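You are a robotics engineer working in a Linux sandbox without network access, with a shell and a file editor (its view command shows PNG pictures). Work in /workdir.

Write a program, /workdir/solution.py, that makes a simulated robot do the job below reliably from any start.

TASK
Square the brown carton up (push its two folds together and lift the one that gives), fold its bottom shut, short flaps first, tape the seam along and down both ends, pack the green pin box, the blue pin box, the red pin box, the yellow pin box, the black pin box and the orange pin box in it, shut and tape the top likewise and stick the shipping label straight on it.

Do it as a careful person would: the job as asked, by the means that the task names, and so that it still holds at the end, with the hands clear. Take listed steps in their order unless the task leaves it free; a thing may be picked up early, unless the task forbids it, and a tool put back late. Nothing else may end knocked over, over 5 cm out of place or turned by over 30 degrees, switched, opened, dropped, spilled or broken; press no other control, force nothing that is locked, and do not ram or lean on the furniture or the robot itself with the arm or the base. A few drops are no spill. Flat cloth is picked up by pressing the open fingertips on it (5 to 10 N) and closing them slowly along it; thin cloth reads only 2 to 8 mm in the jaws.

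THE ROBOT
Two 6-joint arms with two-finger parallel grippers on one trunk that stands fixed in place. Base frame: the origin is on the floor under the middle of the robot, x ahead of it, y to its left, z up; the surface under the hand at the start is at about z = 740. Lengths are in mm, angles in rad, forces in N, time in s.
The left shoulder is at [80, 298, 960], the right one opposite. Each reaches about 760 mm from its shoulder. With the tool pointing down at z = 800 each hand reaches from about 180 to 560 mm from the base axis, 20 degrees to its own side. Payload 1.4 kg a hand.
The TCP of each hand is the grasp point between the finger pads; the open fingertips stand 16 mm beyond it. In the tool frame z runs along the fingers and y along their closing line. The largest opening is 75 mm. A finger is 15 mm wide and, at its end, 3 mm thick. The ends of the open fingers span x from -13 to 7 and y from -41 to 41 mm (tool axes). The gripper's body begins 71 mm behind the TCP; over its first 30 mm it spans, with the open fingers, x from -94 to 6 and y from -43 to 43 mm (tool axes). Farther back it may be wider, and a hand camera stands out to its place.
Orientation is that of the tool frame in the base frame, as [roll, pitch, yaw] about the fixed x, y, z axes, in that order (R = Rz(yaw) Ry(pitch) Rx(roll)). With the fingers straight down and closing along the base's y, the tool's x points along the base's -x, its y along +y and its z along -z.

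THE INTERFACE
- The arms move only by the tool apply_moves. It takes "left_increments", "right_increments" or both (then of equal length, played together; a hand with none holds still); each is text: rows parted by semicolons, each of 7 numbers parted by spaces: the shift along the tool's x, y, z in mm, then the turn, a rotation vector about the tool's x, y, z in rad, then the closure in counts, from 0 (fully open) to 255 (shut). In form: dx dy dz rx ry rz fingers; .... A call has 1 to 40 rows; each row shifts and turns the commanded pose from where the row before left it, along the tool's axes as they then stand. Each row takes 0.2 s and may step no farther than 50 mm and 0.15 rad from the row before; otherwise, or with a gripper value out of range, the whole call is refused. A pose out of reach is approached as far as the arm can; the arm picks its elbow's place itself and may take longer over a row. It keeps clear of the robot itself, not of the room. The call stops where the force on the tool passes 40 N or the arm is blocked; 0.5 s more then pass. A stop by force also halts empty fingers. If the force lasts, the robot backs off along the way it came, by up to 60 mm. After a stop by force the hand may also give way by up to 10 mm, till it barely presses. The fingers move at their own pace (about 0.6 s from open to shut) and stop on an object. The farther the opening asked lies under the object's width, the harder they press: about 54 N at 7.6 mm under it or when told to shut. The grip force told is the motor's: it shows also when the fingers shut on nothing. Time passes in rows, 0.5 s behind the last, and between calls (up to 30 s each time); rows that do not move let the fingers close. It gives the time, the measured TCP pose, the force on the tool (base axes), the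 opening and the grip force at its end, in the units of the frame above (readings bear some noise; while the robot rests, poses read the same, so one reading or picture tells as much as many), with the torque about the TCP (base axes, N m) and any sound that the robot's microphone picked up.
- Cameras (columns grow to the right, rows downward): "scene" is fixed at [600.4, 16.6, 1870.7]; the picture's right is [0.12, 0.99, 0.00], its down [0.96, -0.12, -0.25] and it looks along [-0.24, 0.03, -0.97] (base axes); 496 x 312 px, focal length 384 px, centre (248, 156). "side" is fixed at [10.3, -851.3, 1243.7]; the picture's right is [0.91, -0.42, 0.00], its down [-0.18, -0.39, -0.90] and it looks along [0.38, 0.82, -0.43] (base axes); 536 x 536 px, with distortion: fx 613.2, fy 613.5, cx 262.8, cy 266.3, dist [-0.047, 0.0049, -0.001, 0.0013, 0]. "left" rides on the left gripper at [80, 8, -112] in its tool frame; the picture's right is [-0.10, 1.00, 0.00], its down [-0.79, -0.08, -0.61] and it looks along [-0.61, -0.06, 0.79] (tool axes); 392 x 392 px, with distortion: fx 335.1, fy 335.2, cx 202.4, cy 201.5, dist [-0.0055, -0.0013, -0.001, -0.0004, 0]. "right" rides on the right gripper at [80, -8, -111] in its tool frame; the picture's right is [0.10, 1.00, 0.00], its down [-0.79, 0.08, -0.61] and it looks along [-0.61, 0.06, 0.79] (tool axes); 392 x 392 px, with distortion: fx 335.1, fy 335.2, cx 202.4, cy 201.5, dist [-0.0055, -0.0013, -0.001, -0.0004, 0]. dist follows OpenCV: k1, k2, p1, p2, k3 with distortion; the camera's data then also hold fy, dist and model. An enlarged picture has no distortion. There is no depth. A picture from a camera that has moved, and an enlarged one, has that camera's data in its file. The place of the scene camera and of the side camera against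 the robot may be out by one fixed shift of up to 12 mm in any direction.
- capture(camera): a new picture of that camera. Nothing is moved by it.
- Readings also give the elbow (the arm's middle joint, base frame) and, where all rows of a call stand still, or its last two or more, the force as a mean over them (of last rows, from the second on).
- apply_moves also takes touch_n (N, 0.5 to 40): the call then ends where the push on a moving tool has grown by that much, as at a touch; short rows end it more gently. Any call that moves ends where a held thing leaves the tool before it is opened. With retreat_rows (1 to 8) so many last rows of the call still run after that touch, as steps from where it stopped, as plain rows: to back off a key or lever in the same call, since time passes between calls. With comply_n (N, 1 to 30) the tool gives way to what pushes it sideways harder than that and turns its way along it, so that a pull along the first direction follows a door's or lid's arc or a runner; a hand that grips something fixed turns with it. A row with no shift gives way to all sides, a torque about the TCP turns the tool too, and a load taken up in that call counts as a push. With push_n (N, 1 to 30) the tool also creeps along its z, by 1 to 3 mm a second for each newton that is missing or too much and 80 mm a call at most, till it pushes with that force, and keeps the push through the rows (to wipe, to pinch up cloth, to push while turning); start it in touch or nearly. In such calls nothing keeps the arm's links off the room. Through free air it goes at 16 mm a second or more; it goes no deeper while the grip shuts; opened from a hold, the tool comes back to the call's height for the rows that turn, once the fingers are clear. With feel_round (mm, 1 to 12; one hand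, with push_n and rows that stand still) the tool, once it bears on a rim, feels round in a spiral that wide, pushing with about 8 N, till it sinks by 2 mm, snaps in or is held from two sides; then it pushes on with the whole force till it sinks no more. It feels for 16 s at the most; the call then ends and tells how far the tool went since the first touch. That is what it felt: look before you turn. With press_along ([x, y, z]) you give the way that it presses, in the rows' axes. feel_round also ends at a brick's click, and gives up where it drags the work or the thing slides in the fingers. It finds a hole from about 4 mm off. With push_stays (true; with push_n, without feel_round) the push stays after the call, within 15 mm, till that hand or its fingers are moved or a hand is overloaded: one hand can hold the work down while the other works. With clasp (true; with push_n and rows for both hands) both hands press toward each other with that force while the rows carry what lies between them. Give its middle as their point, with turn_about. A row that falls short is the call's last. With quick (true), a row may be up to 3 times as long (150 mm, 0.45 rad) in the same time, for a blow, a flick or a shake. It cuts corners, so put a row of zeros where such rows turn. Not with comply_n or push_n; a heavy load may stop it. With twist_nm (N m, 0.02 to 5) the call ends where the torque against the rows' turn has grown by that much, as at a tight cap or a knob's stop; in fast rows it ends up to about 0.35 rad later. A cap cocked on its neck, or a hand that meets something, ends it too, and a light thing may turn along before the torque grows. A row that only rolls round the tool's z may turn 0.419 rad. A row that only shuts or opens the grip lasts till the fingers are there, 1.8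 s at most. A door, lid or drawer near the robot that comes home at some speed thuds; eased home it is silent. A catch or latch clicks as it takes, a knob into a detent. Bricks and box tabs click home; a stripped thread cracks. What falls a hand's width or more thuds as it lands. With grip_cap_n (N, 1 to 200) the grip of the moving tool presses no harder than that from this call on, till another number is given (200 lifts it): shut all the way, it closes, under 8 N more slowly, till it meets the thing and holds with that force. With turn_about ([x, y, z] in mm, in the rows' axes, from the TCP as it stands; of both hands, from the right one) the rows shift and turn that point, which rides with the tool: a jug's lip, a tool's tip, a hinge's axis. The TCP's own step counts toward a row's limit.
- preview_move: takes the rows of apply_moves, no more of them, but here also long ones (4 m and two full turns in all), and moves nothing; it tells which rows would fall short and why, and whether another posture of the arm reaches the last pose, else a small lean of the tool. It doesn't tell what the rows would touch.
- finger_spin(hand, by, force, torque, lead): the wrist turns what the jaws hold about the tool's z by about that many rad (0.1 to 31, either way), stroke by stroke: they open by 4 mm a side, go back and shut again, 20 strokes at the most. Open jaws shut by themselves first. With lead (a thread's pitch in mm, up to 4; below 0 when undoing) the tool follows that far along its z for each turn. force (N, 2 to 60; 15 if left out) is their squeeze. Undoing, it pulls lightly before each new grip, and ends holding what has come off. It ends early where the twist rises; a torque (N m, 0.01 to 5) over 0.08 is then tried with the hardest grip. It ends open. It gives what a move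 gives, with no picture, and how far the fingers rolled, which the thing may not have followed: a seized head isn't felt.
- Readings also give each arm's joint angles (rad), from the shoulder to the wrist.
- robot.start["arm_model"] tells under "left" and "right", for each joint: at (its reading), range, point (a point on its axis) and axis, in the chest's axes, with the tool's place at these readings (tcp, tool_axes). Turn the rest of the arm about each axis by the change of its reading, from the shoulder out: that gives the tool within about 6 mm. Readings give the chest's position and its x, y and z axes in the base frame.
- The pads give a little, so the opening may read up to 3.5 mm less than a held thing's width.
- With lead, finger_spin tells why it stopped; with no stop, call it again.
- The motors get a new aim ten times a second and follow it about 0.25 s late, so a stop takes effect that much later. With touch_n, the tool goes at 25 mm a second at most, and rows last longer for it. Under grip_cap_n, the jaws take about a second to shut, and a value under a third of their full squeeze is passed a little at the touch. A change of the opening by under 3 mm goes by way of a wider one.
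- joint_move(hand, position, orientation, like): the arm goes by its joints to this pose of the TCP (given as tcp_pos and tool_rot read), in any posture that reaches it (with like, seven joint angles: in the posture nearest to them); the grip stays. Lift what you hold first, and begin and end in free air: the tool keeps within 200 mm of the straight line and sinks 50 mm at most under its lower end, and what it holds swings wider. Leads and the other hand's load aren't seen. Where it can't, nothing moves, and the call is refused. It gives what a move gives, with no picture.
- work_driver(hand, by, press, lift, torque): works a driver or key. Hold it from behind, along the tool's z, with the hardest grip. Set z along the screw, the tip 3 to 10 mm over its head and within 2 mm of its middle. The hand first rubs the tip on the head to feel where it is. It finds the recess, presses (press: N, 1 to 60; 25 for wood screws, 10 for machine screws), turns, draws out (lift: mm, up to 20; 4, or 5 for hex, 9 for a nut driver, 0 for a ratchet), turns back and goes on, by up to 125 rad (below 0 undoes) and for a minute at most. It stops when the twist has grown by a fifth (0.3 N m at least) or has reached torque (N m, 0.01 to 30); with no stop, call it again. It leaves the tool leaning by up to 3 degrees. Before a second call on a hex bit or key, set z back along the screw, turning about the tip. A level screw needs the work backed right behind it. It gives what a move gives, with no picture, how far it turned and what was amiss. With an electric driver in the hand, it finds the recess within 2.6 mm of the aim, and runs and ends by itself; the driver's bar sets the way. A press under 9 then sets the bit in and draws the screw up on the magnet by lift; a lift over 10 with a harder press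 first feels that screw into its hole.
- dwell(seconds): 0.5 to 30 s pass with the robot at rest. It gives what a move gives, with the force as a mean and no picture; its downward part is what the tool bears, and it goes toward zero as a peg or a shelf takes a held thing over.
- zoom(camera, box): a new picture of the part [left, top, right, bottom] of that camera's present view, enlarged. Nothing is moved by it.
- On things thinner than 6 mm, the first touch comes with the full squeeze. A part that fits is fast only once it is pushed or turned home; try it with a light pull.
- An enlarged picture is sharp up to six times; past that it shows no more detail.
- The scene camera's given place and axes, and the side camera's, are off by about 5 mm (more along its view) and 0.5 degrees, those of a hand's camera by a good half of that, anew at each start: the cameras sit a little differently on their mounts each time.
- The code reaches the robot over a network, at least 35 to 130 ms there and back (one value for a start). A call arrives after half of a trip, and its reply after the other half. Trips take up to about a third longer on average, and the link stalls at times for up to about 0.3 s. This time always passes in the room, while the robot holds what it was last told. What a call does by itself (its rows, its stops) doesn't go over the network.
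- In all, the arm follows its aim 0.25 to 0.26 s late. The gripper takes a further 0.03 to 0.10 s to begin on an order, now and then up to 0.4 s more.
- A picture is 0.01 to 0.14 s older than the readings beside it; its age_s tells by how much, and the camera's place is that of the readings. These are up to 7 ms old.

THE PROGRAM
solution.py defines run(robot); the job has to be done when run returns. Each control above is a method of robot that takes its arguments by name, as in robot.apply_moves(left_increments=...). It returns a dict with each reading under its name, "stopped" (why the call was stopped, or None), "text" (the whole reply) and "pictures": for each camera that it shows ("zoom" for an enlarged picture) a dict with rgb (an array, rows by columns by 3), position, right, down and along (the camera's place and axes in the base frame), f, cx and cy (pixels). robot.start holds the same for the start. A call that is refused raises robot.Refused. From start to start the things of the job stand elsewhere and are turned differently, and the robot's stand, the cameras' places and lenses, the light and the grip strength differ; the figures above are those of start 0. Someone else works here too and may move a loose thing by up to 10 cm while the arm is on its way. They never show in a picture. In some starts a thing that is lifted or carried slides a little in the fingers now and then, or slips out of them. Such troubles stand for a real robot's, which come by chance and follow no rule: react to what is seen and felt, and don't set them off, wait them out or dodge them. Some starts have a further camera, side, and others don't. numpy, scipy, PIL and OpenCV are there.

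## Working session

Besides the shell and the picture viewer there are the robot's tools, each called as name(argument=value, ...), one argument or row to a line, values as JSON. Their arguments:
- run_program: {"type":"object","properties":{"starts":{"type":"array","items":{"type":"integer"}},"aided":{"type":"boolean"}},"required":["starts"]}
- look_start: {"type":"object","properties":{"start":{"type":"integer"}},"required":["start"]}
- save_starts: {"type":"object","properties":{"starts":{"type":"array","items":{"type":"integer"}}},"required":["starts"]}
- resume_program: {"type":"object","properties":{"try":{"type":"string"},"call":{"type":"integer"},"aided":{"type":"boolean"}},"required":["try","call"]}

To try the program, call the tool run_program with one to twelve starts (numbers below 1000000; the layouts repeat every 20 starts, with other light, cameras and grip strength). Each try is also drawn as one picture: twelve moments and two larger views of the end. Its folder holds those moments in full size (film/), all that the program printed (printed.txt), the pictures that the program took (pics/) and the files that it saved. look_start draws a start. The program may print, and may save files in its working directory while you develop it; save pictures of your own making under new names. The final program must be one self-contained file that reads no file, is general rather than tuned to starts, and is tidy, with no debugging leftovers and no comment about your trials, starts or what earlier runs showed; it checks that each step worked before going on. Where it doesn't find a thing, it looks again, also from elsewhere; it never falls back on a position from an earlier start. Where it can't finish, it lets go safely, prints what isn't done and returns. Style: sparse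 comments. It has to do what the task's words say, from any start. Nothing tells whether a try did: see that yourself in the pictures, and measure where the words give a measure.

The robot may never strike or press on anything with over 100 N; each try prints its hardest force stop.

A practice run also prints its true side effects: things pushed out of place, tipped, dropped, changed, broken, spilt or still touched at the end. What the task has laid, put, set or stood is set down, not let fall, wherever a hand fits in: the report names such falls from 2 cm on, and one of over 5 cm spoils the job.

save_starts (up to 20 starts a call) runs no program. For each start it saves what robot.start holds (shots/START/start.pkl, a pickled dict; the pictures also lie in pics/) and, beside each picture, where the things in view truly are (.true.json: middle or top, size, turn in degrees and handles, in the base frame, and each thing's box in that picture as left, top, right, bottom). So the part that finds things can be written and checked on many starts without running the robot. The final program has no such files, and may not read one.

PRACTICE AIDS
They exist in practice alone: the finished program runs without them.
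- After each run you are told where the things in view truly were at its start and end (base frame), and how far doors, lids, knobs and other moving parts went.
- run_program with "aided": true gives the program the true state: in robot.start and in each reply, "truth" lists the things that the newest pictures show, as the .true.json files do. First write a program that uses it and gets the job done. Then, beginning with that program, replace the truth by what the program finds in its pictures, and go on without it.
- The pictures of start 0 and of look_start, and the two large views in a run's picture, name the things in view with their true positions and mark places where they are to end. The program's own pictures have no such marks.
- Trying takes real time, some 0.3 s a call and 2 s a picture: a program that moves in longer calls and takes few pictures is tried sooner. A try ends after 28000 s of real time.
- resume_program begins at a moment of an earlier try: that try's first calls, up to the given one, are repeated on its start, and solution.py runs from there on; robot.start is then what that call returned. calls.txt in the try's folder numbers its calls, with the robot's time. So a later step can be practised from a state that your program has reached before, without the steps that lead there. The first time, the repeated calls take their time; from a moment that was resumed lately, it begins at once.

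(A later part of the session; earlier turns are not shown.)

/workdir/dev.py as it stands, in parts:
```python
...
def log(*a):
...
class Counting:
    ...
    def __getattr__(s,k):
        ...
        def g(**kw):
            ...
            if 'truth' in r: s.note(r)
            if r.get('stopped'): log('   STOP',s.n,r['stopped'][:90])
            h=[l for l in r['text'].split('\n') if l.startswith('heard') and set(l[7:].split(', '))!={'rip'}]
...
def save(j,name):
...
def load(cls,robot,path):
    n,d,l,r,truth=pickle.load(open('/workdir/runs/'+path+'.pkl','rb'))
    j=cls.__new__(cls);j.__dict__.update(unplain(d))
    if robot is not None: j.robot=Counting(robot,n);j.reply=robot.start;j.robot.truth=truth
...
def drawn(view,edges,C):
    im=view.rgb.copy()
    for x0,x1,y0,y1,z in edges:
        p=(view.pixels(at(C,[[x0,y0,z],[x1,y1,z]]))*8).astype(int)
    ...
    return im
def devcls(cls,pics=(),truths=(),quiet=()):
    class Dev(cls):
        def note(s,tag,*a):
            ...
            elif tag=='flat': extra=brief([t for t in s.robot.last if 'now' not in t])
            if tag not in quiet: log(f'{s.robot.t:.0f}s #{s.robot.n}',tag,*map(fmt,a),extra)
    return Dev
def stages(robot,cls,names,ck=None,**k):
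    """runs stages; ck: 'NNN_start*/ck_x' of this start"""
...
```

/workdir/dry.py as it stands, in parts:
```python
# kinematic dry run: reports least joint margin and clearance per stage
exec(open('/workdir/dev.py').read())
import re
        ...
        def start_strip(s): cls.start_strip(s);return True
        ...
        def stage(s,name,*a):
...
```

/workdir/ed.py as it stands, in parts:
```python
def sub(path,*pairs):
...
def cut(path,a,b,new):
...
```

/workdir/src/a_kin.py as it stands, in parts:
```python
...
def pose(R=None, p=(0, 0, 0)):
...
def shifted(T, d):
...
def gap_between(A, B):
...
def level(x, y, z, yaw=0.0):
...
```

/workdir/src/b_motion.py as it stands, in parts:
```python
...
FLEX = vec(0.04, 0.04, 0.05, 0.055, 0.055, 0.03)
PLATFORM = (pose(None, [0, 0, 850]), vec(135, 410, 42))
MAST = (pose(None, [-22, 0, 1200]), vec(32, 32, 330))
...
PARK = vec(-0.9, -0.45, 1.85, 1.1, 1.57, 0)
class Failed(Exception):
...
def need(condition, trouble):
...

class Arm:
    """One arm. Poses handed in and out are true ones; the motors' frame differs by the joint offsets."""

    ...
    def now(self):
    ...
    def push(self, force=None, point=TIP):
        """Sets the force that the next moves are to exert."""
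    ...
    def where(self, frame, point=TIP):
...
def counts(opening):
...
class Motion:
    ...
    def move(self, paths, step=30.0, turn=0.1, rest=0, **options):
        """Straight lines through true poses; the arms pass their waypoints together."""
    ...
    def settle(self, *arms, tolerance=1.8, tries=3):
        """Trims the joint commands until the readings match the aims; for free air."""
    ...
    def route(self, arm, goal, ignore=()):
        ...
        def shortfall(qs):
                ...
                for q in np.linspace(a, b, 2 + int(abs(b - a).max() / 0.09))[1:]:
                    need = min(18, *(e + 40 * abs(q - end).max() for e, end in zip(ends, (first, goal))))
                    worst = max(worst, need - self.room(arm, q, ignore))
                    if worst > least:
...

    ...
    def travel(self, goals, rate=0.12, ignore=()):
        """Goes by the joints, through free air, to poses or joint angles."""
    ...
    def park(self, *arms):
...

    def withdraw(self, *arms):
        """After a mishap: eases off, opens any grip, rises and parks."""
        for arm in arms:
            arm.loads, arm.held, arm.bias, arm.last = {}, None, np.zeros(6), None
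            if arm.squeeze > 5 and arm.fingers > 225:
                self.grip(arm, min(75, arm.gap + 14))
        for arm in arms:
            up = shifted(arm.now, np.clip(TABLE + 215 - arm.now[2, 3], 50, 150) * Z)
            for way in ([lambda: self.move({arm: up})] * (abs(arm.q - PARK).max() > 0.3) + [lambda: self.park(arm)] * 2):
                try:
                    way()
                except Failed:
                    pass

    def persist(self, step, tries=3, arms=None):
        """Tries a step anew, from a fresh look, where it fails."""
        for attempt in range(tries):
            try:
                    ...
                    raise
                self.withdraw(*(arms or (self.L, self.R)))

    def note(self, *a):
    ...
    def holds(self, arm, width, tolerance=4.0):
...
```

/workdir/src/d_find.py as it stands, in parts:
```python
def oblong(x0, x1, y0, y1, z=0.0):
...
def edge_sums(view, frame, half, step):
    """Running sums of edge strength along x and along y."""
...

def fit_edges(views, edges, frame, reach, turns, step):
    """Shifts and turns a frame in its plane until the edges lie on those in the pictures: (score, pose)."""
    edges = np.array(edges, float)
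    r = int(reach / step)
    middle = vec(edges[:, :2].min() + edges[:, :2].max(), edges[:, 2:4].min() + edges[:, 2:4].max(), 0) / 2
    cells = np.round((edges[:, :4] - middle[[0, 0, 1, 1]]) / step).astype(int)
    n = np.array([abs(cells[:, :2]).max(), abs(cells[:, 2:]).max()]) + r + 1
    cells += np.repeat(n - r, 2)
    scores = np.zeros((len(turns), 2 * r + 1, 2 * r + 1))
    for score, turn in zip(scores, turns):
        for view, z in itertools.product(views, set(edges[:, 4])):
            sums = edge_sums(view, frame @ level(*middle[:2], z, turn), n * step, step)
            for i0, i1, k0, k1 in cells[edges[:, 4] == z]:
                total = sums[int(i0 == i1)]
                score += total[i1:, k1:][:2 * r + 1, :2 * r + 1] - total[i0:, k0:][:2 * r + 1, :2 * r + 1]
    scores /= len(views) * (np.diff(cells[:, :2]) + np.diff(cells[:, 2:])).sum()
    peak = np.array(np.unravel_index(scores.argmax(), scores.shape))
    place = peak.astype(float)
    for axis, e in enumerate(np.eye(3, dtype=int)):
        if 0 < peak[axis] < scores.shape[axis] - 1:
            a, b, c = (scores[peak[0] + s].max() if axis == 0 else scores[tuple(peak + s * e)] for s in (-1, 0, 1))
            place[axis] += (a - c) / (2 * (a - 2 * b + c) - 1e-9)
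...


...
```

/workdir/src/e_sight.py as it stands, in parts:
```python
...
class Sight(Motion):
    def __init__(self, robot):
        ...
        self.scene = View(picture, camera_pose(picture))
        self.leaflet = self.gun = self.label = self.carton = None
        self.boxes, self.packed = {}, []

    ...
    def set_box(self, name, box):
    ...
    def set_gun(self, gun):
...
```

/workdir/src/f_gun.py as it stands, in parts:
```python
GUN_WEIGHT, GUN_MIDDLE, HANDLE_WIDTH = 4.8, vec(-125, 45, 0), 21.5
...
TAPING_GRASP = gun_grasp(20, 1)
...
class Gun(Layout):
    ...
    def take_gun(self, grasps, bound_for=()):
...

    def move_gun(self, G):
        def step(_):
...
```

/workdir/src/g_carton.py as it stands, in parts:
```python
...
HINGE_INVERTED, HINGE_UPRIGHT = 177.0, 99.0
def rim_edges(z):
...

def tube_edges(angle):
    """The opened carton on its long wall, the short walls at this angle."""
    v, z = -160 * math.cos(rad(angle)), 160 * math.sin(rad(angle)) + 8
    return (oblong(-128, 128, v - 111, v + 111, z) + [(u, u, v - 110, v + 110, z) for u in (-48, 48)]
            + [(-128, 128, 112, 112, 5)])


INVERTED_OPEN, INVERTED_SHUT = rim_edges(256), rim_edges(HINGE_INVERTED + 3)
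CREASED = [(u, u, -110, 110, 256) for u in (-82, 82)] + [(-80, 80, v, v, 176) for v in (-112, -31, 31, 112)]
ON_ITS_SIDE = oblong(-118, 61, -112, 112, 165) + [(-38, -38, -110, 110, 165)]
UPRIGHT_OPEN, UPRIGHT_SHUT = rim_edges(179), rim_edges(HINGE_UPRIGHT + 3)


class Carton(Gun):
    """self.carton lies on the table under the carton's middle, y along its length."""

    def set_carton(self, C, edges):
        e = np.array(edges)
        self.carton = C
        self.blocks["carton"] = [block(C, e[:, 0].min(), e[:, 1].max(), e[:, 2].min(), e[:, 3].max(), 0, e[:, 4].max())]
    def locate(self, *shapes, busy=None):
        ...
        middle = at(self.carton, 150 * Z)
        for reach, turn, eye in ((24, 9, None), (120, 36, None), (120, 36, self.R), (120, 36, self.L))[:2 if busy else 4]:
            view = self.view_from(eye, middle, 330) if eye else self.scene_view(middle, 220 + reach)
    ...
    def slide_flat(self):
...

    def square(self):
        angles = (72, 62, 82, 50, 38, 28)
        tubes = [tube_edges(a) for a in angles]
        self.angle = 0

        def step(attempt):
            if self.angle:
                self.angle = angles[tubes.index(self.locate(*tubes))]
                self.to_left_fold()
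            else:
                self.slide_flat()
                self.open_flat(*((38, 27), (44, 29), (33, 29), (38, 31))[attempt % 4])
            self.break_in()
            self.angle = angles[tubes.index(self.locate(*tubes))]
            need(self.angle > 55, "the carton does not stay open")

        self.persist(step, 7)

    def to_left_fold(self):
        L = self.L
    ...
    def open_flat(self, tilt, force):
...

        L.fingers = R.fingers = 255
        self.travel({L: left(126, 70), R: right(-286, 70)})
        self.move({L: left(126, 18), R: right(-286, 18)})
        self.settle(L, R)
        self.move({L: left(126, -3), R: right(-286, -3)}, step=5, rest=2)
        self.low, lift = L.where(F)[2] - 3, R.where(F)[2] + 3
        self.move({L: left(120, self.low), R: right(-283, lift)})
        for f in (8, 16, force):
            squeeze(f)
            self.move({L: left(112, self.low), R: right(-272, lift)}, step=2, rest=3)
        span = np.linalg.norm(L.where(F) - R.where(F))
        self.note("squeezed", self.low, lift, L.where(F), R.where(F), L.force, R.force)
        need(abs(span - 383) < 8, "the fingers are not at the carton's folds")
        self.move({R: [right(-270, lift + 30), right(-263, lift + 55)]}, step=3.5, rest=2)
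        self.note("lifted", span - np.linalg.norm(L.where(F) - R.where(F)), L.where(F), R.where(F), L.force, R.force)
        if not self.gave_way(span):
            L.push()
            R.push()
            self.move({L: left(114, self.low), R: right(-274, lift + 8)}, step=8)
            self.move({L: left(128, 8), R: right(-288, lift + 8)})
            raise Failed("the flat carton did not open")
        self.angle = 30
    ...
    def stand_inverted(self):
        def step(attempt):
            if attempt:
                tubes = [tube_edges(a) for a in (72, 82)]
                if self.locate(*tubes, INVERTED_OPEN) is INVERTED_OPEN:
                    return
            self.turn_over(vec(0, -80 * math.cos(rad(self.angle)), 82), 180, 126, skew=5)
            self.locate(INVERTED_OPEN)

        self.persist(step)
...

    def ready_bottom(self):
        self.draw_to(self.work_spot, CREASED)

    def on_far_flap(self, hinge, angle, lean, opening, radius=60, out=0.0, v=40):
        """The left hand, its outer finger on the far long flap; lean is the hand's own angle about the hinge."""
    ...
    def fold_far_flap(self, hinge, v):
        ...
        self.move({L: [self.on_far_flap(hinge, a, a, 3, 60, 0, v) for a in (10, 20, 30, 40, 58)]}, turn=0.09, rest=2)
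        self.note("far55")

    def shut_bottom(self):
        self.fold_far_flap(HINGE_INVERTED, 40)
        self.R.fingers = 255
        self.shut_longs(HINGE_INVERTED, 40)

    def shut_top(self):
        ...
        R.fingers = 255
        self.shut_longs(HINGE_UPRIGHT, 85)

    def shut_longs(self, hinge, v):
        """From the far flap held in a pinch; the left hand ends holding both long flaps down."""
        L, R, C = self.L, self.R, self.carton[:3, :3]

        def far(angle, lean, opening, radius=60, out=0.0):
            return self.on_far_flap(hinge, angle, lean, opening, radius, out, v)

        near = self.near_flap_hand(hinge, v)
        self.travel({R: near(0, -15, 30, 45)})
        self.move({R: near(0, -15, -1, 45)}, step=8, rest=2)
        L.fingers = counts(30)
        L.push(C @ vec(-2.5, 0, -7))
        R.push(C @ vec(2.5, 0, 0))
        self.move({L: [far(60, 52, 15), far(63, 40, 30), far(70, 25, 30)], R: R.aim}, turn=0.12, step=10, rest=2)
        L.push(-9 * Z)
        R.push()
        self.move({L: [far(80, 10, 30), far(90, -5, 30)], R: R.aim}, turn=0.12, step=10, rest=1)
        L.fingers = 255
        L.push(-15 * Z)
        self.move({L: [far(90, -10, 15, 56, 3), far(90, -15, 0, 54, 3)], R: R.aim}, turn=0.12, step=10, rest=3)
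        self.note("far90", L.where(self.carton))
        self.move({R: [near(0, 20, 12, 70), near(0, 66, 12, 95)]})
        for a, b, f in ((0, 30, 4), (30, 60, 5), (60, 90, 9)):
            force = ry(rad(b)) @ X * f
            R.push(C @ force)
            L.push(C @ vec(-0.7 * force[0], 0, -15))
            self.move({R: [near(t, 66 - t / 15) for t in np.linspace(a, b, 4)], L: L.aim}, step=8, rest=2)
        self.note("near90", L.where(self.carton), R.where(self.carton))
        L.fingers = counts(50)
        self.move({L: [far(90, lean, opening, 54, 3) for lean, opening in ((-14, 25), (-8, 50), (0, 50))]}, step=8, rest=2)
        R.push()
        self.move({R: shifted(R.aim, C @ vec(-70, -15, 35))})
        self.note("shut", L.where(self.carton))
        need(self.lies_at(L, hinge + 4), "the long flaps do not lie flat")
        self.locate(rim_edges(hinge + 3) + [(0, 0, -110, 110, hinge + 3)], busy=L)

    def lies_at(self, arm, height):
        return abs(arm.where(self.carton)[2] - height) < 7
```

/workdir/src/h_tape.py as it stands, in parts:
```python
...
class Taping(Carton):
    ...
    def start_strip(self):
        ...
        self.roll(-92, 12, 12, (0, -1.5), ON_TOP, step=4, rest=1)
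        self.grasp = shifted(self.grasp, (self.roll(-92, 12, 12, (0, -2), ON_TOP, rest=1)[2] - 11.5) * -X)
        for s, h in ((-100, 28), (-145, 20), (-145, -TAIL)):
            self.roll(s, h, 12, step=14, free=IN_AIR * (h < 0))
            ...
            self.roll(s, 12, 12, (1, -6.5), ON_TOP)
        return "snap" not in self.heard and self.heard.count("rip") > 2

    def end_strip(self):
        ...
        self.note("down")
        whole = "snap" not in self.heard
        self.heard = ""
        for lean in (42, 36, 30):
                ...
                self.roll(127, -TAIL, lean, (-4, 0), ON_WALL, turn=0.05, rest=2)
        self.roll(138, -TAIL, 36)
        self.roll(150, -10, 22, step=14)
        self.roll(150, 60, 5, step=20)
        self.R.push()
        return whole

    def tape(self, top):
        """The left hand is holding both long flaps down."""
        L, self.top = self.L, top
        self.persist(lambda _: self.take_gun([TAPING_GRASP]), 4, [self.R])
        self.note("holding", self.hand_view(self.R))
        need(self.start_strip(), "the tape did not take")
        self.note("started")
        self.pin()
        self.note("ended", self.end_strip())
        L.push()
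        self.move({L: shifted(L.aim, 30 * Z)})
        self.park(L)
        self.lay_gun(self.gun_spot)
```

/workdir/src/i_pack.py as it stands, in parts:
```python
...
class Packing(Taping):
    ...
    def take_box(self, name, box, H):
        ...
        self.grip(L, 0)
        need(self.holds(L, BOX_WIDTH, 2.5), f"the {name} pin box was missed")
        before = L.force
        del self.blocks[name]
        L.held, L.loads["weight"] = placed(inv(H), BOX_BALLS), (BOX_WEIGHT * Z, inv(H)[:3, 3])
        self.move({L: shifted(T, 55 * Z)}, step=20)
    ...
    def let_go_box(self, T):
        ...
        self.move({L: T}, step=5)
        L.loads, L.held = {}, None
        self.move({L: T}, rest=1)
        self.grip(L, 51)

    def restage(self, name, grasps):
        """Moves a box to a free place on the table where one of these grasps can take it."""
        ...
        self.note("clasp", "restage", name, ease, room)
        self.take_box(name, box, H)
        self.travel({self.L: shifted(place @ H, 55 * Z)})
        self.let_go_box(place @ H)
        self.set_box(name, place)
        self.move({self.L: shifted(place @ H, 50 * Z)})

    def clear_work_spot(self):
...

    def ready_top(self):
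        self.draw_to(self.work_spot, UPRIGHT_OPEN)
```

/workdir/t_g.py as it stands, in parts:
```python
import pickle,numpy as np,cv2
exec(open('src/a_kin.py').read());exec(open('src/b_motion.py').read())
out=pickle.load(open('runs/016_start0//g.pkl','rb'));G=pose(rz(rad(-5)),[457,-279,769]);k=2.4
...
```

View /workdir/tmp/m.png

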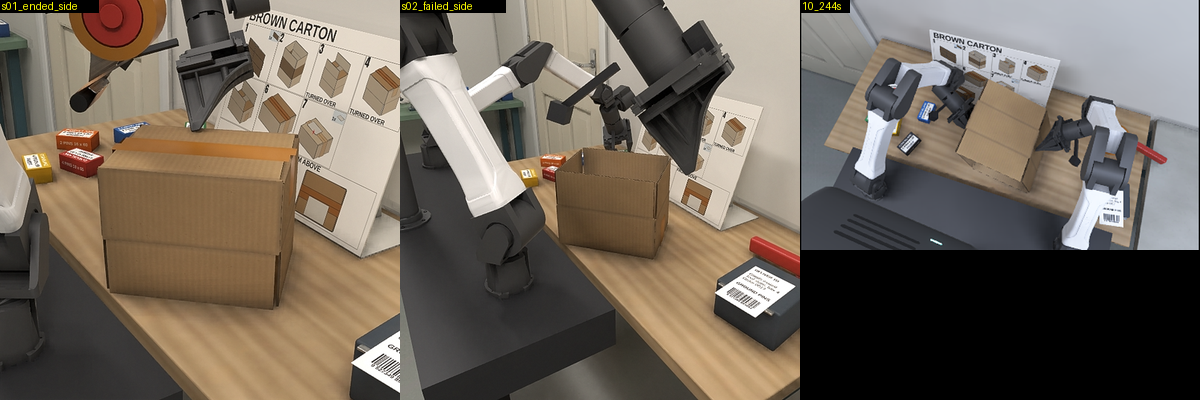

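```bash
cd /workdir && cat > /tmp/e.py <<'EOF'
import sys; sys.path.insert(0,'/workdir')
from ed import *
sub('b_motion.py',
'''            for way in ([lambda: self.move({arm: up})] * (abs(arm.q - PARK).max() > 0.3) + [lambda: self.park(arm)] * 2):
                try:
                    way()
                except Failed:
                    pass
''','''            if abs(arm.q + arm.offset - PARK).max() > 0.3:
                succeeds(self.move, {arm: up})
            succeeds(self.park, arm) or succeeds(self.park, arm)
''',
'''class Arm:
''','''def succeeds(step, *arguments):
    try:
        step(*arguments)
        return True
    except Failed:
        return False


class Arm:
''',
'vec(135, 410, 42)','vec(150, 410, 42)',
'(arms or (self.L, self.R))','(arms or (self.R, self.L))',
'''need = min(18, *(e + 40 * abs(q - end).max() for e, end in zip(ends, (first, goal))))
                    worst = max(worst, need - self''','''wanted = min(18, *(e + 40 * abs(q - end).max() for e, end in zip(ends, (first, goal))))
                    worst = max(worst, wanted - self''')
cut('d_find.py','def fit_edges','    peak = np.array','''def fit_edges(views, edges, frame, reach, turns, step):
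    """Shifts and turns a frame in its plane until the edges lie on those in the pictures: (score, pose).

    Of edges that carry the same name, the best one counts."""
    names, edges = [e[5] if len(e) > 5 else k for k, e in enumerate(edges)], np.array([e[:5] for e in edges], float)
    r = int(reach / step)
    middle = vec(edges[:, :2].min() + edges[:, :2].max(), edges[:, 2:4].min() + edges[:, 2:4].max(), 0) / 2
    cells = np.round((edges[:, :4] - middle[[0, 0, 1, 1]]) / step).astype(int)
    n = np.array([abs(cells[:, :2]).max(), abs(cells[:, 2:]).max()]) + r + 1
    cells += np.repeat(n - r, 2)
    scores = np.zeros((len(turns), 2 * r + 1, 2 * r + 1))
    for (score, turn), view in itertools.product(zip(scores, turns), views):
        sums = {z: edge_sums(view, frame @ level(*middle[:2], z, turn), n * step, step) for z in set(edges[:, 4])}
        best = {}
        for name, z, (i0, i1, k0, k1) in zip(names, edges[:, 4], cells):
            total = sums[z][int(i0 == i1)]
            along = total[i1:, k1:][:2 * r + 1, :2 * r + 1] - total[i0:, k0:][:2 * r + 1, :2 * r + 1]
            best[name] = np.maximum(best.get(name, along), along)
        score += sum(best.values())
    scores /= len(views) * sum(dict(zip(names, cells @ [-1, 1, -1, 1])).values())
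''')
cut('g_carton.py','def tube_edges','INVERTED_OPEN, INV','''def tube_edges(angle):
    """The opened carton on its long wall, the short walls at this angle."""
    v, z = -160 * math.cos(rad(angle)), 160 * math.sin(rad(angle)) + 8
    return (oblong(-128, 128, v - 111, v + 111, z) + [(u, u, v - 110, v + 110, z) for u in (-48, 48)]
            + [(-128, 128, 112, 112, 5)] * (angle < 70))


def ajar_edges(hinge):
    """The long flaps lean in by any angle."""
    return rim_edges(hinge) + [(u, u, -110, 110, hinge + 80 * math.cos(a), name) for a in rad(np.arange(0, 60, 3))
                               for name, u in (("far", 82 - 80 * math.sin(a)), ("near", 80 * math.sin(a) - 82))]


SQUARED = tube_edges(80)
''')
sub('g_carton.py','e = np.array(edges)\n','e = np.array([edge[:5] for edge in edges])\n',
'for reach, turn, eye in ((24, 9, None), (120, 36, None), (120, 36, self.R), (120, 36, self.L))[:2 if busy else 4]:',
'for reach, turn, eye in ((36, 9, None), (120, 36, None), (120, 36, self.R), (120, 36, self.L))[:2 if busy else 4]:')
cut('g_carton.py','    def square(self)','    def to_left_fold','''    def square(self):
        angles = (80, 62, 54, 46, 38, 30, 22)
        tubes = [tube_edges(a) for a in angles]
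        self.angle = 0

        def step(attempt):
            if self.angle:
                self.angle = angles[tubes.index(self.locate(*tubes))]
                self.to_left_fold()
            else:
                self.slide_flat()
                self.open_flat(*((38, 27), (44, 29), (33, 29), (38, 31))[attempt % 4])
            self.break_in()
            self.locate(SQUARED)

        self.persist(step, 7)

''')
cut('g_carton.py','        self.low, lift = L.where','        self.note("squeezed"','''        self.low, lift = L.where(F)[2] - 3, R.where(F)[2] + 3
        self.move({L: [left(y, self.low + 3.5) for y in (125, 103)], R: [right(y, lift) for y in (-285, -264)]}, step=5, rest=1)
        ends = L.where(F)[1], R.where(F)[1]
        self.note("met", L.where(F), R.where(F), L.force, R.force)
        need(abs(ends[0] - ends[1] - 381) < 8, "the fingers are not at the carton's folds")
        F = self.carton = shifted(F, (np.mean(ends) + 81) * v)
        for f in (8, 16, force):
            squeeze(f)
            self.move({L: left(112, self.low), R: right(-272, lift)}, step=3, rest=3)
            span = np.linalg.norm(L.where(F) - R.where(F))
            need(span > 368, "a finger slipped over the carton's fold")
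''')
sub('g_carton.py','''        need(abs(span - 383) < 8, "the fingers are not at the carton's folds")\n''','',
'''        R.push()
        self.move({R: [arc(a, 26, 4) for a in range(140, 69, -10)]}, step=15, rest=1)
        self.move({R: shifted(R.aim, 50 * Z - 40 * v)})
''','''        bottomed = R.where(F, corner)[2] - at(inv(F) @ R.aim, corner)[2] > 4
        R.push()
        self.move({R: [arc(a, 26, 4) for a in range(140, 69, -10)]}, step=15, rest=1)
        self.move({R: shifted(R.aim, 50 * Z - 40 * v)})
        self.carton = shifted(F, 12 * v)
        need(bottomed, "the carton's fold slipped from the fingers")
''',
'''            if attempt:
                tubes = [tube_edges(a) for a in (72, 82)]
                if self.locate(*tubes, INVERTED_OPEN) is INVERTED_OPEN:
                    return
            self.turn_over(vec(0, -80 * math.cos(rad(self.angle)), 82), 180, 126, skew=5)
            self.locate(INVERTED_OPEN)
''','''            if not attempt or self.locate(SQUARED, INVERTED_OPEN) is SQUARED:
                self.turn_over(vec(0, -14, 82), 180, 126, skew=3)
                self.locate(INVERTED_OPEN)
''',
'''        self.note("far55")

    def shut_bottom(self):
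        self.fold_far_flap(HINGE_INVERTED, 40)
        self.R.fingers = 255
        self.shut_longs(HINGE_INVERTED, 40)
''','''        self.bent = 1
        self.note("far55")

    def shut_bottom(self):
        self.fold_far_flap(HINGE_INVERTED, 40)
        self.shut_longs(HINGE_INVERTED, 40)
''',
'''        R.fingers = 255
        self.shut_longs(HINGE_UPRIGHT, 85)
''','''        self.shut_longs(HINGE_UPRIGHT, 85)
''')
cut('g_carton.py','    def shut_longs',None,'''    def shut_longs(self, hinge, v):
        """The far flap is bent already; the left hand ends holding both long flaps down."""
        L, R, C = self.L, self.R, self.carton[:3, :3]

        def far(angle, lean, opening, radius=60, out=0.0):
            return self.on_far_flap(hinge, angle, lean, opening, radius, out, v)

        pinched = L.fingers == 255 and L.loads
        if not pinched:
            L.fingers = 255
            self.travel({L: far(15, 10, 0, 66, 20)})
        near, R.fingers = self.near_flap_hand(hinge, v), 255
        self.travel({R: near(0, -15, 30, 45)})
        self.move({R: near(0, -15, -1, 45)}, step=8, rest=2)
        L.push(C @ vec(-2.5, 0, -7) * (1 if pinched else 0.5))
        R.push(C @ vec(2.5, 0, 0))
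        if pinched:
            L.fingers = counts(36)
            self.move({L: [far(60, 52, 18), far(63, 40, 36), far(70, 25, 36)], R: R.aim}, turn=0.12, step=10, rest=1)
            L.fingers = counts(58)
        else:
            self.move({L: [far(a, 10, 0, 64, 3) for a in (15, 35, 55, 70)], R: R.aim}, step=10, rest=1)
        opening = 58 if pinched else 0
        L.push(-9 * Z)
        R.push()
        self.move({L: [far(80, 10, opening), far(90, -5, opening)], R: R.aim}, turn=0.12, step=10, rest=1)
        self.note("far80", L.where(self.carton))
        need(self.lies_at(L, hinge + 8, 13), "the far flap did not go down")
        L.fingers = 255
        L.push(-15 * Z)
        self.move({L: [far(90, -10, opening / 2, 56, 3), far(90, -15, 0, 54, 3)], R: R.aim}, turn=0.12, step=10, rest=3)
        self.note("far90", L.where(self.carton))
        need(self.lies_at(L, hinge + 4), "the far flap does not lie flat")
        self.move({R: [near(0, 20, 12, 70), near(0, 66, 12, 95)]})
        for a, b, f in ((0, 30, 4), (30, 60, 5), (60, 90, 9)):
            force = ry(rad(b)) @ X * f
            R.push(C @ force)
            L.push(C @ vec(-0.7 * force[0], 0, -15))
            self.move({R: [near(t, 66 - t / 15) for t in np.linspace(a, b, 4)], L: L.aim}, step=8, rest=2)
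        self.note("near90", L.where(self.carton), R.where(self.carton))
        need(self.lies_at(R, hinge + 2, 10), "the near flap does not lie flat")
        self.bent = 2
        L.fingers = counts(50)
        self.move({L: [far(90, lean, opening, 54, 3) for lean, opening in ((-14, 25), (-8, 50), (0, 50))]}, step=8, rest=2)
        R.push()
        self.move({R: shifted(R.aim, C @ vec(-70, -15, 35))})

    def press_longs(self, hinge, v):
        """Presses long flaps down that have been shut before."""
        L = self.L
        L.fingers = 0
        self.travel({L: self.on_far_flap(hinge, 90, 0, 75, 42.5, 75, v)})
        self.settle(L)
        for out, f in ((30, 6), (3, 17)):
            L.push(-f * Z)
            self.move({L: self.on_far_flap(hinge, 90, 0, 75, 42.5, out, v)}, step=8, rest=1)

    def check_shut(self, hinge):
        self.note("shut", self.L.where(self.carton))
        need(self.lies_at(self.L, hinge + 4), "the long flaps do not lie flat")
        self.locate(rim_edges(hinge + 3) + [(0, 0, -110, 110, hinge + 3)], busy=self.L)

    def lies_at(self, arm, height, tolerance=8.0):
        return abs(arm.where(self.carton)[2] - height) < tolerance
''')
sub('g_carton.py','''    def ready_bottom(self):
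        self.draw_to(self.work_spot, CREASED)

''','')
sub('h_tape.py','''        self.grasp = shifted(self.grasp, (self.roll(-92, 12, 12, (0, -2), ON_TOP, rest=1)[2] - 11.5) * -X)
''','''        above = self.roll(-92, 12, 12, (0, -2), ON_TOP, rest=1)[2] - 11.5
        need(abs(above) < 12, "the roller did not meet the flaps")
        self.grasp = shifted(self.grasp, -above * X)
''',
'''        return "snap" not in self.heard and self.heard.count("rip") > 2
''','''        need("snap" not in self.heard and self.heard.count("rip") > 2, "the tape did not take")
''',
'''        whole = "snap" not in self.heard
''','''        whole = "snap" not in self.heard and self.heard.count("rip") > 10
''',
'''        self.roll(138, -TAIL, 36)
''','''        whole &= "snap" in self.heard
        self.roll(138, -TAIL, 36)
''',
'''        return whole
''','''        self.note("ended", whole)
        need(whole, "the tape did not come off in one piece")
''')
cut('h_tape.py','    def tape(self',None,'''    def tape(self, top):
        """The left hand is holding both long flaps down."""
        L, self.top = self.L, top
        self.persist(lambda _: self.take_gun([TAPING_GRASP]), 4, [self.R])
        self.start_strip()
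        self.note("started")
        self.pin()
        self.end_strip()
        L.push()
        self.move({L: shifted(L.aim, 30 * Z)})
        self.park(L)

    def seal(self, hinge, v, shape, shut):
        """Shuts the flaps and tapes them; after a mishap it goes on from the flaps that are bent by then."""
        self.bent = 0

        def step(_):
            if not self.bent:
                self.draw_to(self.work_spot, shape)
                shut()
            else:
                self.locate(ajar_edges(hinge))
                if max(np.divide(gap_between(self.carton, self.work_spot), (22, rad(9)))) > 1:
                    self.slide_to(self.work_spot, hinge - 30)
                    self.locate(ajar_edges(hinge))
                (self.shut_longs if self.bent == 1 else self.press_longs)(hinge, v)
            self.check_shut(hinge)
            self.tape(hinge + 3)

        self.persist(step, 5)
        self.put_gun_down()

    def seal_bottom(self):
        self.seal(HINGE_INVERTED, 40, CREASED, self.shut_bottom)

    def seal_top(self):
        self.seal(HINGE_UPRIGHT, 85, UPRIGHT_OPEN, self.shut_top)
''')
sub('f_gun.py','''    def move_gun(self, G):''','''    def put_gun_down(self):
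        """Lays the gun on its spot if it is still in the hand."""
        R = self.R
        for _ in range(3):
            if "gun" not in self.blocks and self.holds(R, HANDLE_WIDTH):
                succeeds(self.lay_gun, self.gun_spot)
        if "gun" not in self.blocks:
            self.set_gun(level(*at(R.now @ inv(self.grasp), GUN_MIDDLE)[:2], TABLE + 29) @ pose(None, -GUN_MIDDLE))
            super().withdraw(R)

    def withdraw(self, *arms):
        R = self.R
        if R in arms and "gun" not in self.blocks:
            R.push()
            R.last = None
            succeeds(self.move, {R: shifted(R.now, 50 * Z)})
            self.put_gun_down()
        super().withdraw(*arms)

    def move_gun(self, G):''')
sub('i_pack.py','''need(self.holds(L, BOX_WIDTH, 2.5), f"the {name} pin box was missed")
        before = L.force
        del self.blocks[name]
''','''need(self.holds(L, BOX_WIDTH + 3, 6.5), f"the {name} pin box was missed")
        before = L.force, L.gap
        del self.blocks[name]
        self.carried = name, box, H
''','''        L.loads, L.held = {}, None
''','''        L.loads, L.held, self.carried = {}, None, None
''','''    def restage(self''','''    def withdraw(self, *arms):
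        """A box that is still in the hand goes back where it was."""
        L = self.L
        if L in arms and self.carried and self.holds(L, BOX_WIDTH):
            L.last = None
            succeeds(self.move, {L: shifted(L.now, max(20, TABLE + 225 - L.now[2, 3]) * Z)})
            succeeds(self.set_down, *self.carried)
        self.carried = None
        super().withdraw(*arms)

    def set_down(self, name, place, H):
        self.travel({self.L: shifted(place @ H, 55 * Z)})
        self.let_go_box(place @ H)
        self.set_box(name, place)
        self.move({self.L: shifted(place @ H, 50 * Z)})

    def restage(self''','''        self.take_box(name, box, H)
        self.travel({self.L: shifted(place @ H, 55 * Z)})
        self.let_go_box(place @ H)
        self.set_box(name, place)
        self.move({self.L: shifted(place @ H, 50 * Z)})
''','''        self.take_box(name, box, H)
        self.set_down(name, place, H)
''','''
    def ready_top(self):
        self.draw_to(self.work_spot, UPRIGHT_OPEN)
''','')
sub('e_sight.py','self.leaflet = self.gun = self.label = self.carton = None','self.leaflet = self.gun = self.label = self.carton = self.carried = None')
s=open('/workdir/dev.py').read()
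s=s.replace("log('   STOP',s.n,r['stopped'][:90])","log('   STOP',s.n,r['stopped'][:70],r.get('left_force'),r.get('right_force'))")
s=s.replace("for x0,x1,y0,y1,z in edges:","for x0,x1,y0,y1,z,*_ in edges:")
s=s.replace("def devcls(cls,pics=(),truths=(),quiet=()):","def devcls(cls,pics=(),truths=(),quiet=(),cks=()):")
s=s.replace("            if tag not in quiet: log(","            if tag in cks: save(s,tag+str(s.robot.n))\n            if tag not in quiet: log(")
s=s.replace("j=cls.__new__(cls);","j=cls.__new__(cls);j.carried=None;")
open('/workdir/dev.py','w').write(s)
EOF
python /tmp/e.py && cat t_d.py && sed -n 1,200p dry.py | head -70
```

```text
exec(open('dry.py').read())
for k in map(int,sys.argv[2:]):
    j=start(Labelling,k,('clasp',) if 'v' in sys.argv[1] else ());j.gun_home=j.gun;j.plan_spots();print(k,j.leaflet[:2,3],fmt(j.work_spot));m=sys.argv[1]
    j.gun_spot=j.parking_spot(j.squaring_spot(6));j.stage('move_gun',j.gun_spot);j.carton=j.squaring_spot();j.stage('clear_work_spot')
    if 'q' in m: j.stage('square');j.stage('stand_inverted');j.stage('crease_shorts')
    if 'd' in m: j.carton=j.middle_spot;j.stage('ready_bottom')
    if 'b' in m: j.set_carton(j.work_spot,CREASED);j.stage('shut_bottom');j.stage('tape',180)
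    if 'u' in m: j.carton=j.work_spot;j.stage('stand_upright')
    if 'p' in m: j.carton=j.middle_spot;j.stage('pack');j.stage('ready_top')
    if 't' in m: j.set_carton(j.work_spot,UPRIGHT_OPEN);j.stage('shut_top');j.stage('tape',102)
    if 'l' in m: j.carton=j.work_spot;j.look_for_label=lambda:j.park(j.R);j.stage('ready_label');j.stage('stick_label');j.stage('return_gun')
# kinematic dry run: reports least joint margin and clearance per stage
exec(open('/workdir/dev.py').read())
import re
def dry(cls):
    class Dry(cls):
        def play(s,plans,**k):
            for i in range(len(next(iter(plans.values())))):
                for a,p in plans.items():
                    a.cmd=p[i];q,m=ik(a.side,p[i]);a.q=q;a.read=p[i];s.rec('m'+a.name[0],m,'/j%d'%(np.minimum(q-Q_LOW,Q_HIGH-q).argmin()+1) if m>min(np.minimum(q-Q_LOW,Q_HIGH-q))-1e-6 else '/far')
                s.rows+=1
                if s.rows%2==0:
                    A,B=s.L.balls(),s.R.balls();D=np.linalg.norm(A[:,None,:3]-B[:,:3],axis=2)-A[:,3:]-B[:,3];s.rec('arms',D.min(),'/%d,%d'%np.unravel_index(D.argmin(),D.shape))
                    for a in plans:
                        b=a.balls()
                        for n,bs in {**s.blocks,'plat':[PLATFORM],'mast':[MAST]}.items():
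                            bb=b[4:] if n not in('carton','table','gun')+tuple(COLOURS) else np.vstack([b[4:19],b[20:22]])
                            s.rec(a.name[0]+':'+n,outside(bb,bs))
                        s.rec(a.name[0]+':self',between(b[15:],np.vstack([b[:5],[60,-300*a.side,920,50]])))
            s.rows+=3
            for a in plans: a.gap=75*(1-a.fingers/255)
        def rec(s,k,v,x=''):
            if v<s.least.get(k,(1e9,))[0]: s.least[k]=(v,s.tag+x)
        def note(s,tag,*a,**k):
            if tag in('clasped','drawing'): s.blocks.pop('carton')
            s.tag=tag
            if tag in s.show: s.out.append(f'{tag}'+re.sub(r'np.float64|(?<=\.\d\d)\d+| ','',str(a)))
        def settle(s,*a,**k): s.rows+=4
        def holds(s,*a): return True
        def gave_way(s,*a): return True
        def locate(s,*e,busy=None): s.set_carton(s.carton,e[0]);s.park(*[a for a in(s.L,s.R) if a is not busy]);return e[0]
        def clasping(s,*a): return True
        def lies_at(s,*a): return True
        def hand_view(s,*a): return s.scene
        def scene_view(s,*a): return s.scene
        def persist(s,f,*a): return f(0)
        def start_strip(s): cls.start_strip(s);return True
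        def look_for_box(s,n):
            s.park(s.L)
            if n not in s.boxes: s.set_box(n,level(*s.on_table(-60,480),770))
        def look_for_flat(s,r): s.park(s.L,s.R);s.blocks['carton']=flat_blocks(s.carton)
        def look_for_gun(s): s.park(s.R)
        def stage(s,name,*a):
            s.least={};s.tag='';s.out=[];s.rows=0;t0=time.time();getattr(s,name)(*a)
            bad=[f'{k}={v:.2f}@{t}' if k in('ml','mr') else f'{k}={v:.0f}@{t}' for k,(v,t) in s.least.items() if v<{'ml':.06,'mr':.06,'arms':35}.get(k,3) and not(name in('crease_shorts','shut_bottom','shut_top','pack','tape') and k.endswith(':carton'))]
            if bad or s.out: print('  ',name,f'{s.rows/5:.0f}s cpu{time.time()-t0:.0f}',*bad,*s.out)
    return Dry
def start(cls,k,show=()):
    j=lay(dry(cls),k);j.show=show;j.packed=[];j.reply={"text":""}
    for a in(j.L,j.R): a.q=PARK.copy();a.cmd=a.read=a.last=fk(a.side,PARK);a.give=lambda q:np.zeros(6)
    return j
find_gun=lambda *a:None
find_boxes=lambda *a:{}
_need=need
def need(c,t):
    if not c and 'folds' not in t: print('need',t)
```

```bash
cd /workdir && python - <<'EOF'
s=open('dry.py').read()
s=s.replace("        def persist(s,f,*a): return f(0)\n","").replace("        def start_strip(s): cls.start_strip(s);return True\n","")
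s=s[:s.index("def need(c,t):")]+'''CHAOS=[0];_rng=np.random.default_rng(1)
def need(c,t):
    if t and _rng.random()<CHAOS[0]: raise Failed('chaos '+str(t))
'''
s=s.replace("j.packed=[];","j.packed=[];j.carried=None;").replace("if tag in('clasped','drawing'): s.blocks.pop('carton')","if tag in('clasped','drawing'): s.blocks.pop('carton',0)")
s=s.replace("t0=time.time();getattr(s,name)(*a)","t0=time.time()\n            try: getattr(s,name)(*a)\n            except Failed as e: print('gave up',name,e);s.withdraw(s.R,s.L)")
s=s.replace("name in('crease_shorts','shut_bottom','shut_top','pack','tape')","name in('crease_shorts','seal_bottom','seal_top','pack')")
open('dry.py','w').write(s)
s=open('t_d.py').read()
s=s.replace("    if 'd' in m: j.carton=j.middle_spot;j.stage('ready_bottom')\n","").replace("j.set_carton(j.work_spot,CREASED);j.stage('shut_bottom');j.stage('tape',180)","j.set_carton(j.middle_spot,CREASED);j.stage('seal_bottom')")
s=s.replace(";j.stage('ready_top')","").replace("j.set_carton(j.work_spot,UPRIGHT_OPEN);j.stage('shut_top');j.stage('tape',102)","j.set_carton(j.packing_spot,UPRIGHT_OPEN);j.stage('seal_top')")
s=s.replace("m=sys.argv[1]\n","m=sys.argv[1];CHAOS[0]=.09*('x' in m)\n")
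open('t_d.py','w').write(s)
EOF
(timeout 560 python t_d.py qbuptlx 0 2>&1 | cut -c1-260 | tail -n 14) & (timeout 560 python t_d.py qbt 9 6 2>&1 | cut -c1-260| tail -n 14); wait
```

```text
0 [588.7  40.3] <380,-105,740|44.0>
   seal_bottom 179s cpu2 arms=30@down/21,30 r:gun=-6@above
   seal_top 198s cpu2 arms=25@shorts/15,15 r:gun=-6@ended
   stick_label 49s cpu0 r:label=-6@clasp
9 [471.6  79.2] <333,-174,740|32.1>
   move_gun 26s cpu0 r:gun=3@above
   square 67s cpu1 l:blue=1@
   seal_bottom 166s cpu1 mr=0.05@ended/j4 arms=30@down/21,30 r:gun=-6@above r:mast=-6@roll
   seal_top 180s cpu2 arms=18@shorts/15,15 r:gun=-6@ended r:plat=1@roll r:mast=-6@roll
6 [ 487.4 -137.2] <348,-152,740|35.6>
   seal_bottom 165s cpu1 arms=30@down/21,30 r:gun=-6@ended r:mast=-2@roll
   seal_top 182s cpu1 arms=25@shorts/15,15 r:gun=-6@ended r:plat=1@roll r:mast=-2@roll
```

```bash
cd /workdir && sed -i "s/if t and _rng.random()<CHAOS\[0\]: raise/if _rng.random()<CHAOS[0]*(1 if t else .08): raise/" dry.py && (timeout 560 python t_d.py qbuptlx 0 1 3 2>&1 | cut -c1-200 | grep -v "^   [a-z_]* [0-9]*s cpu" | tail -n 14) & (cd /workdir; sleep 1; timeout 560 python t_d.py qbuptlx 4 5 12 2>&1 | cut -c1-200| grep -v "^   [a-z_]* [0-9]*s cpu" | tail -n 14); wait
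cd /workdir; cat > solution.py <<'EOF'
exec(open('/workdir/dev.py').read())
ALL=['calibrate','park_gun','clear_work_spot','square','stand_inverted','crease_shorts','seal_bottom','stand_upright','pack','seal_top','ready_label','stick_label','return_gun']
def run(robot):
    stages(robot,Labelling,ALL,pics=('ended','across','held','over','lying','pressed','freed','wiped'),truths=('carried','near90','gripped','put','far80'),quiet=('way',),cks=('shut',))
EOF
```

```text
    self.persist(lambda _: self.pack_box(name, free), 4)
    ~~~~~~~~~~~~^^^^^^^^^^^^^^^^^^^^^^^^^^^^^^^^^^^^^^^^
  File "/workdir/src/b_motion.py", line 301, in persist
    return step(attempt)
  File "/workdir/src/i_pack.py", line 151, in <lambda>
    self.persist(lambda _: self.pack_box(name, free), 4)
                           ~~~~~~~~~~~~~^^^^^^^^^^^^
  File "/workdir/src/i_pack.py", line 142, in pack_box
    self.take_box(name, box, H)
    ~~~~~~~~~~~~~^^^^^^^^^^^^^^
  File "/workdir/src/i_pack.py", line 53, in take_box
    del self.blocks[name]
        ~~~~~~~~~~~^^^^^^
KeyError: 'orange'
    self.persist(lambda _: self.pack_box(name, free), 4)
    ~~~~~~~~~~~~^^^^^^^^^^^^^^^^^^^^^^^^^^^^^^^^^^^^^^^^
  File "/workdir/src/b_motion.py", line 301, in persist
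    return step(attempt)
  File "/workdir/src/i_pack.py", line 151, in <lambda>
    self.persist(lambda _: self.pack_box(name, free), 4)
                           ~~~~~~~~~~~~~^^^^^^^^^^^^
  File "/workdir/src/i_pack.py", line 142, in pack_box
    self.take_box(name, box, H)
    ~~~~~~~~~~~~~^^^^^^^^^^^^^^
  File "/workdir/src/i_pack.py", line 53, in take_box
    del self.blocks[name]
        ~~~~~~~~~~~^^^^^^
KeyError: 'black'
```

```bash
cd /workdir && sed -i 's/        del self.blocks\[name\]/        self.blocks.pop(name, None)/' src/i_pack.py && timeout 500 python t_d.py qbuptlx 0 1 2>&1 | cut -c1-200 | grep -v "^   [a-z_]* [0-9]*s cpu" | tail -n 8
```

```text
0 [588.7  40.3] <380,-105,740|44.0>
1 [583.    5.1] <380,-105,740|44.0>
```

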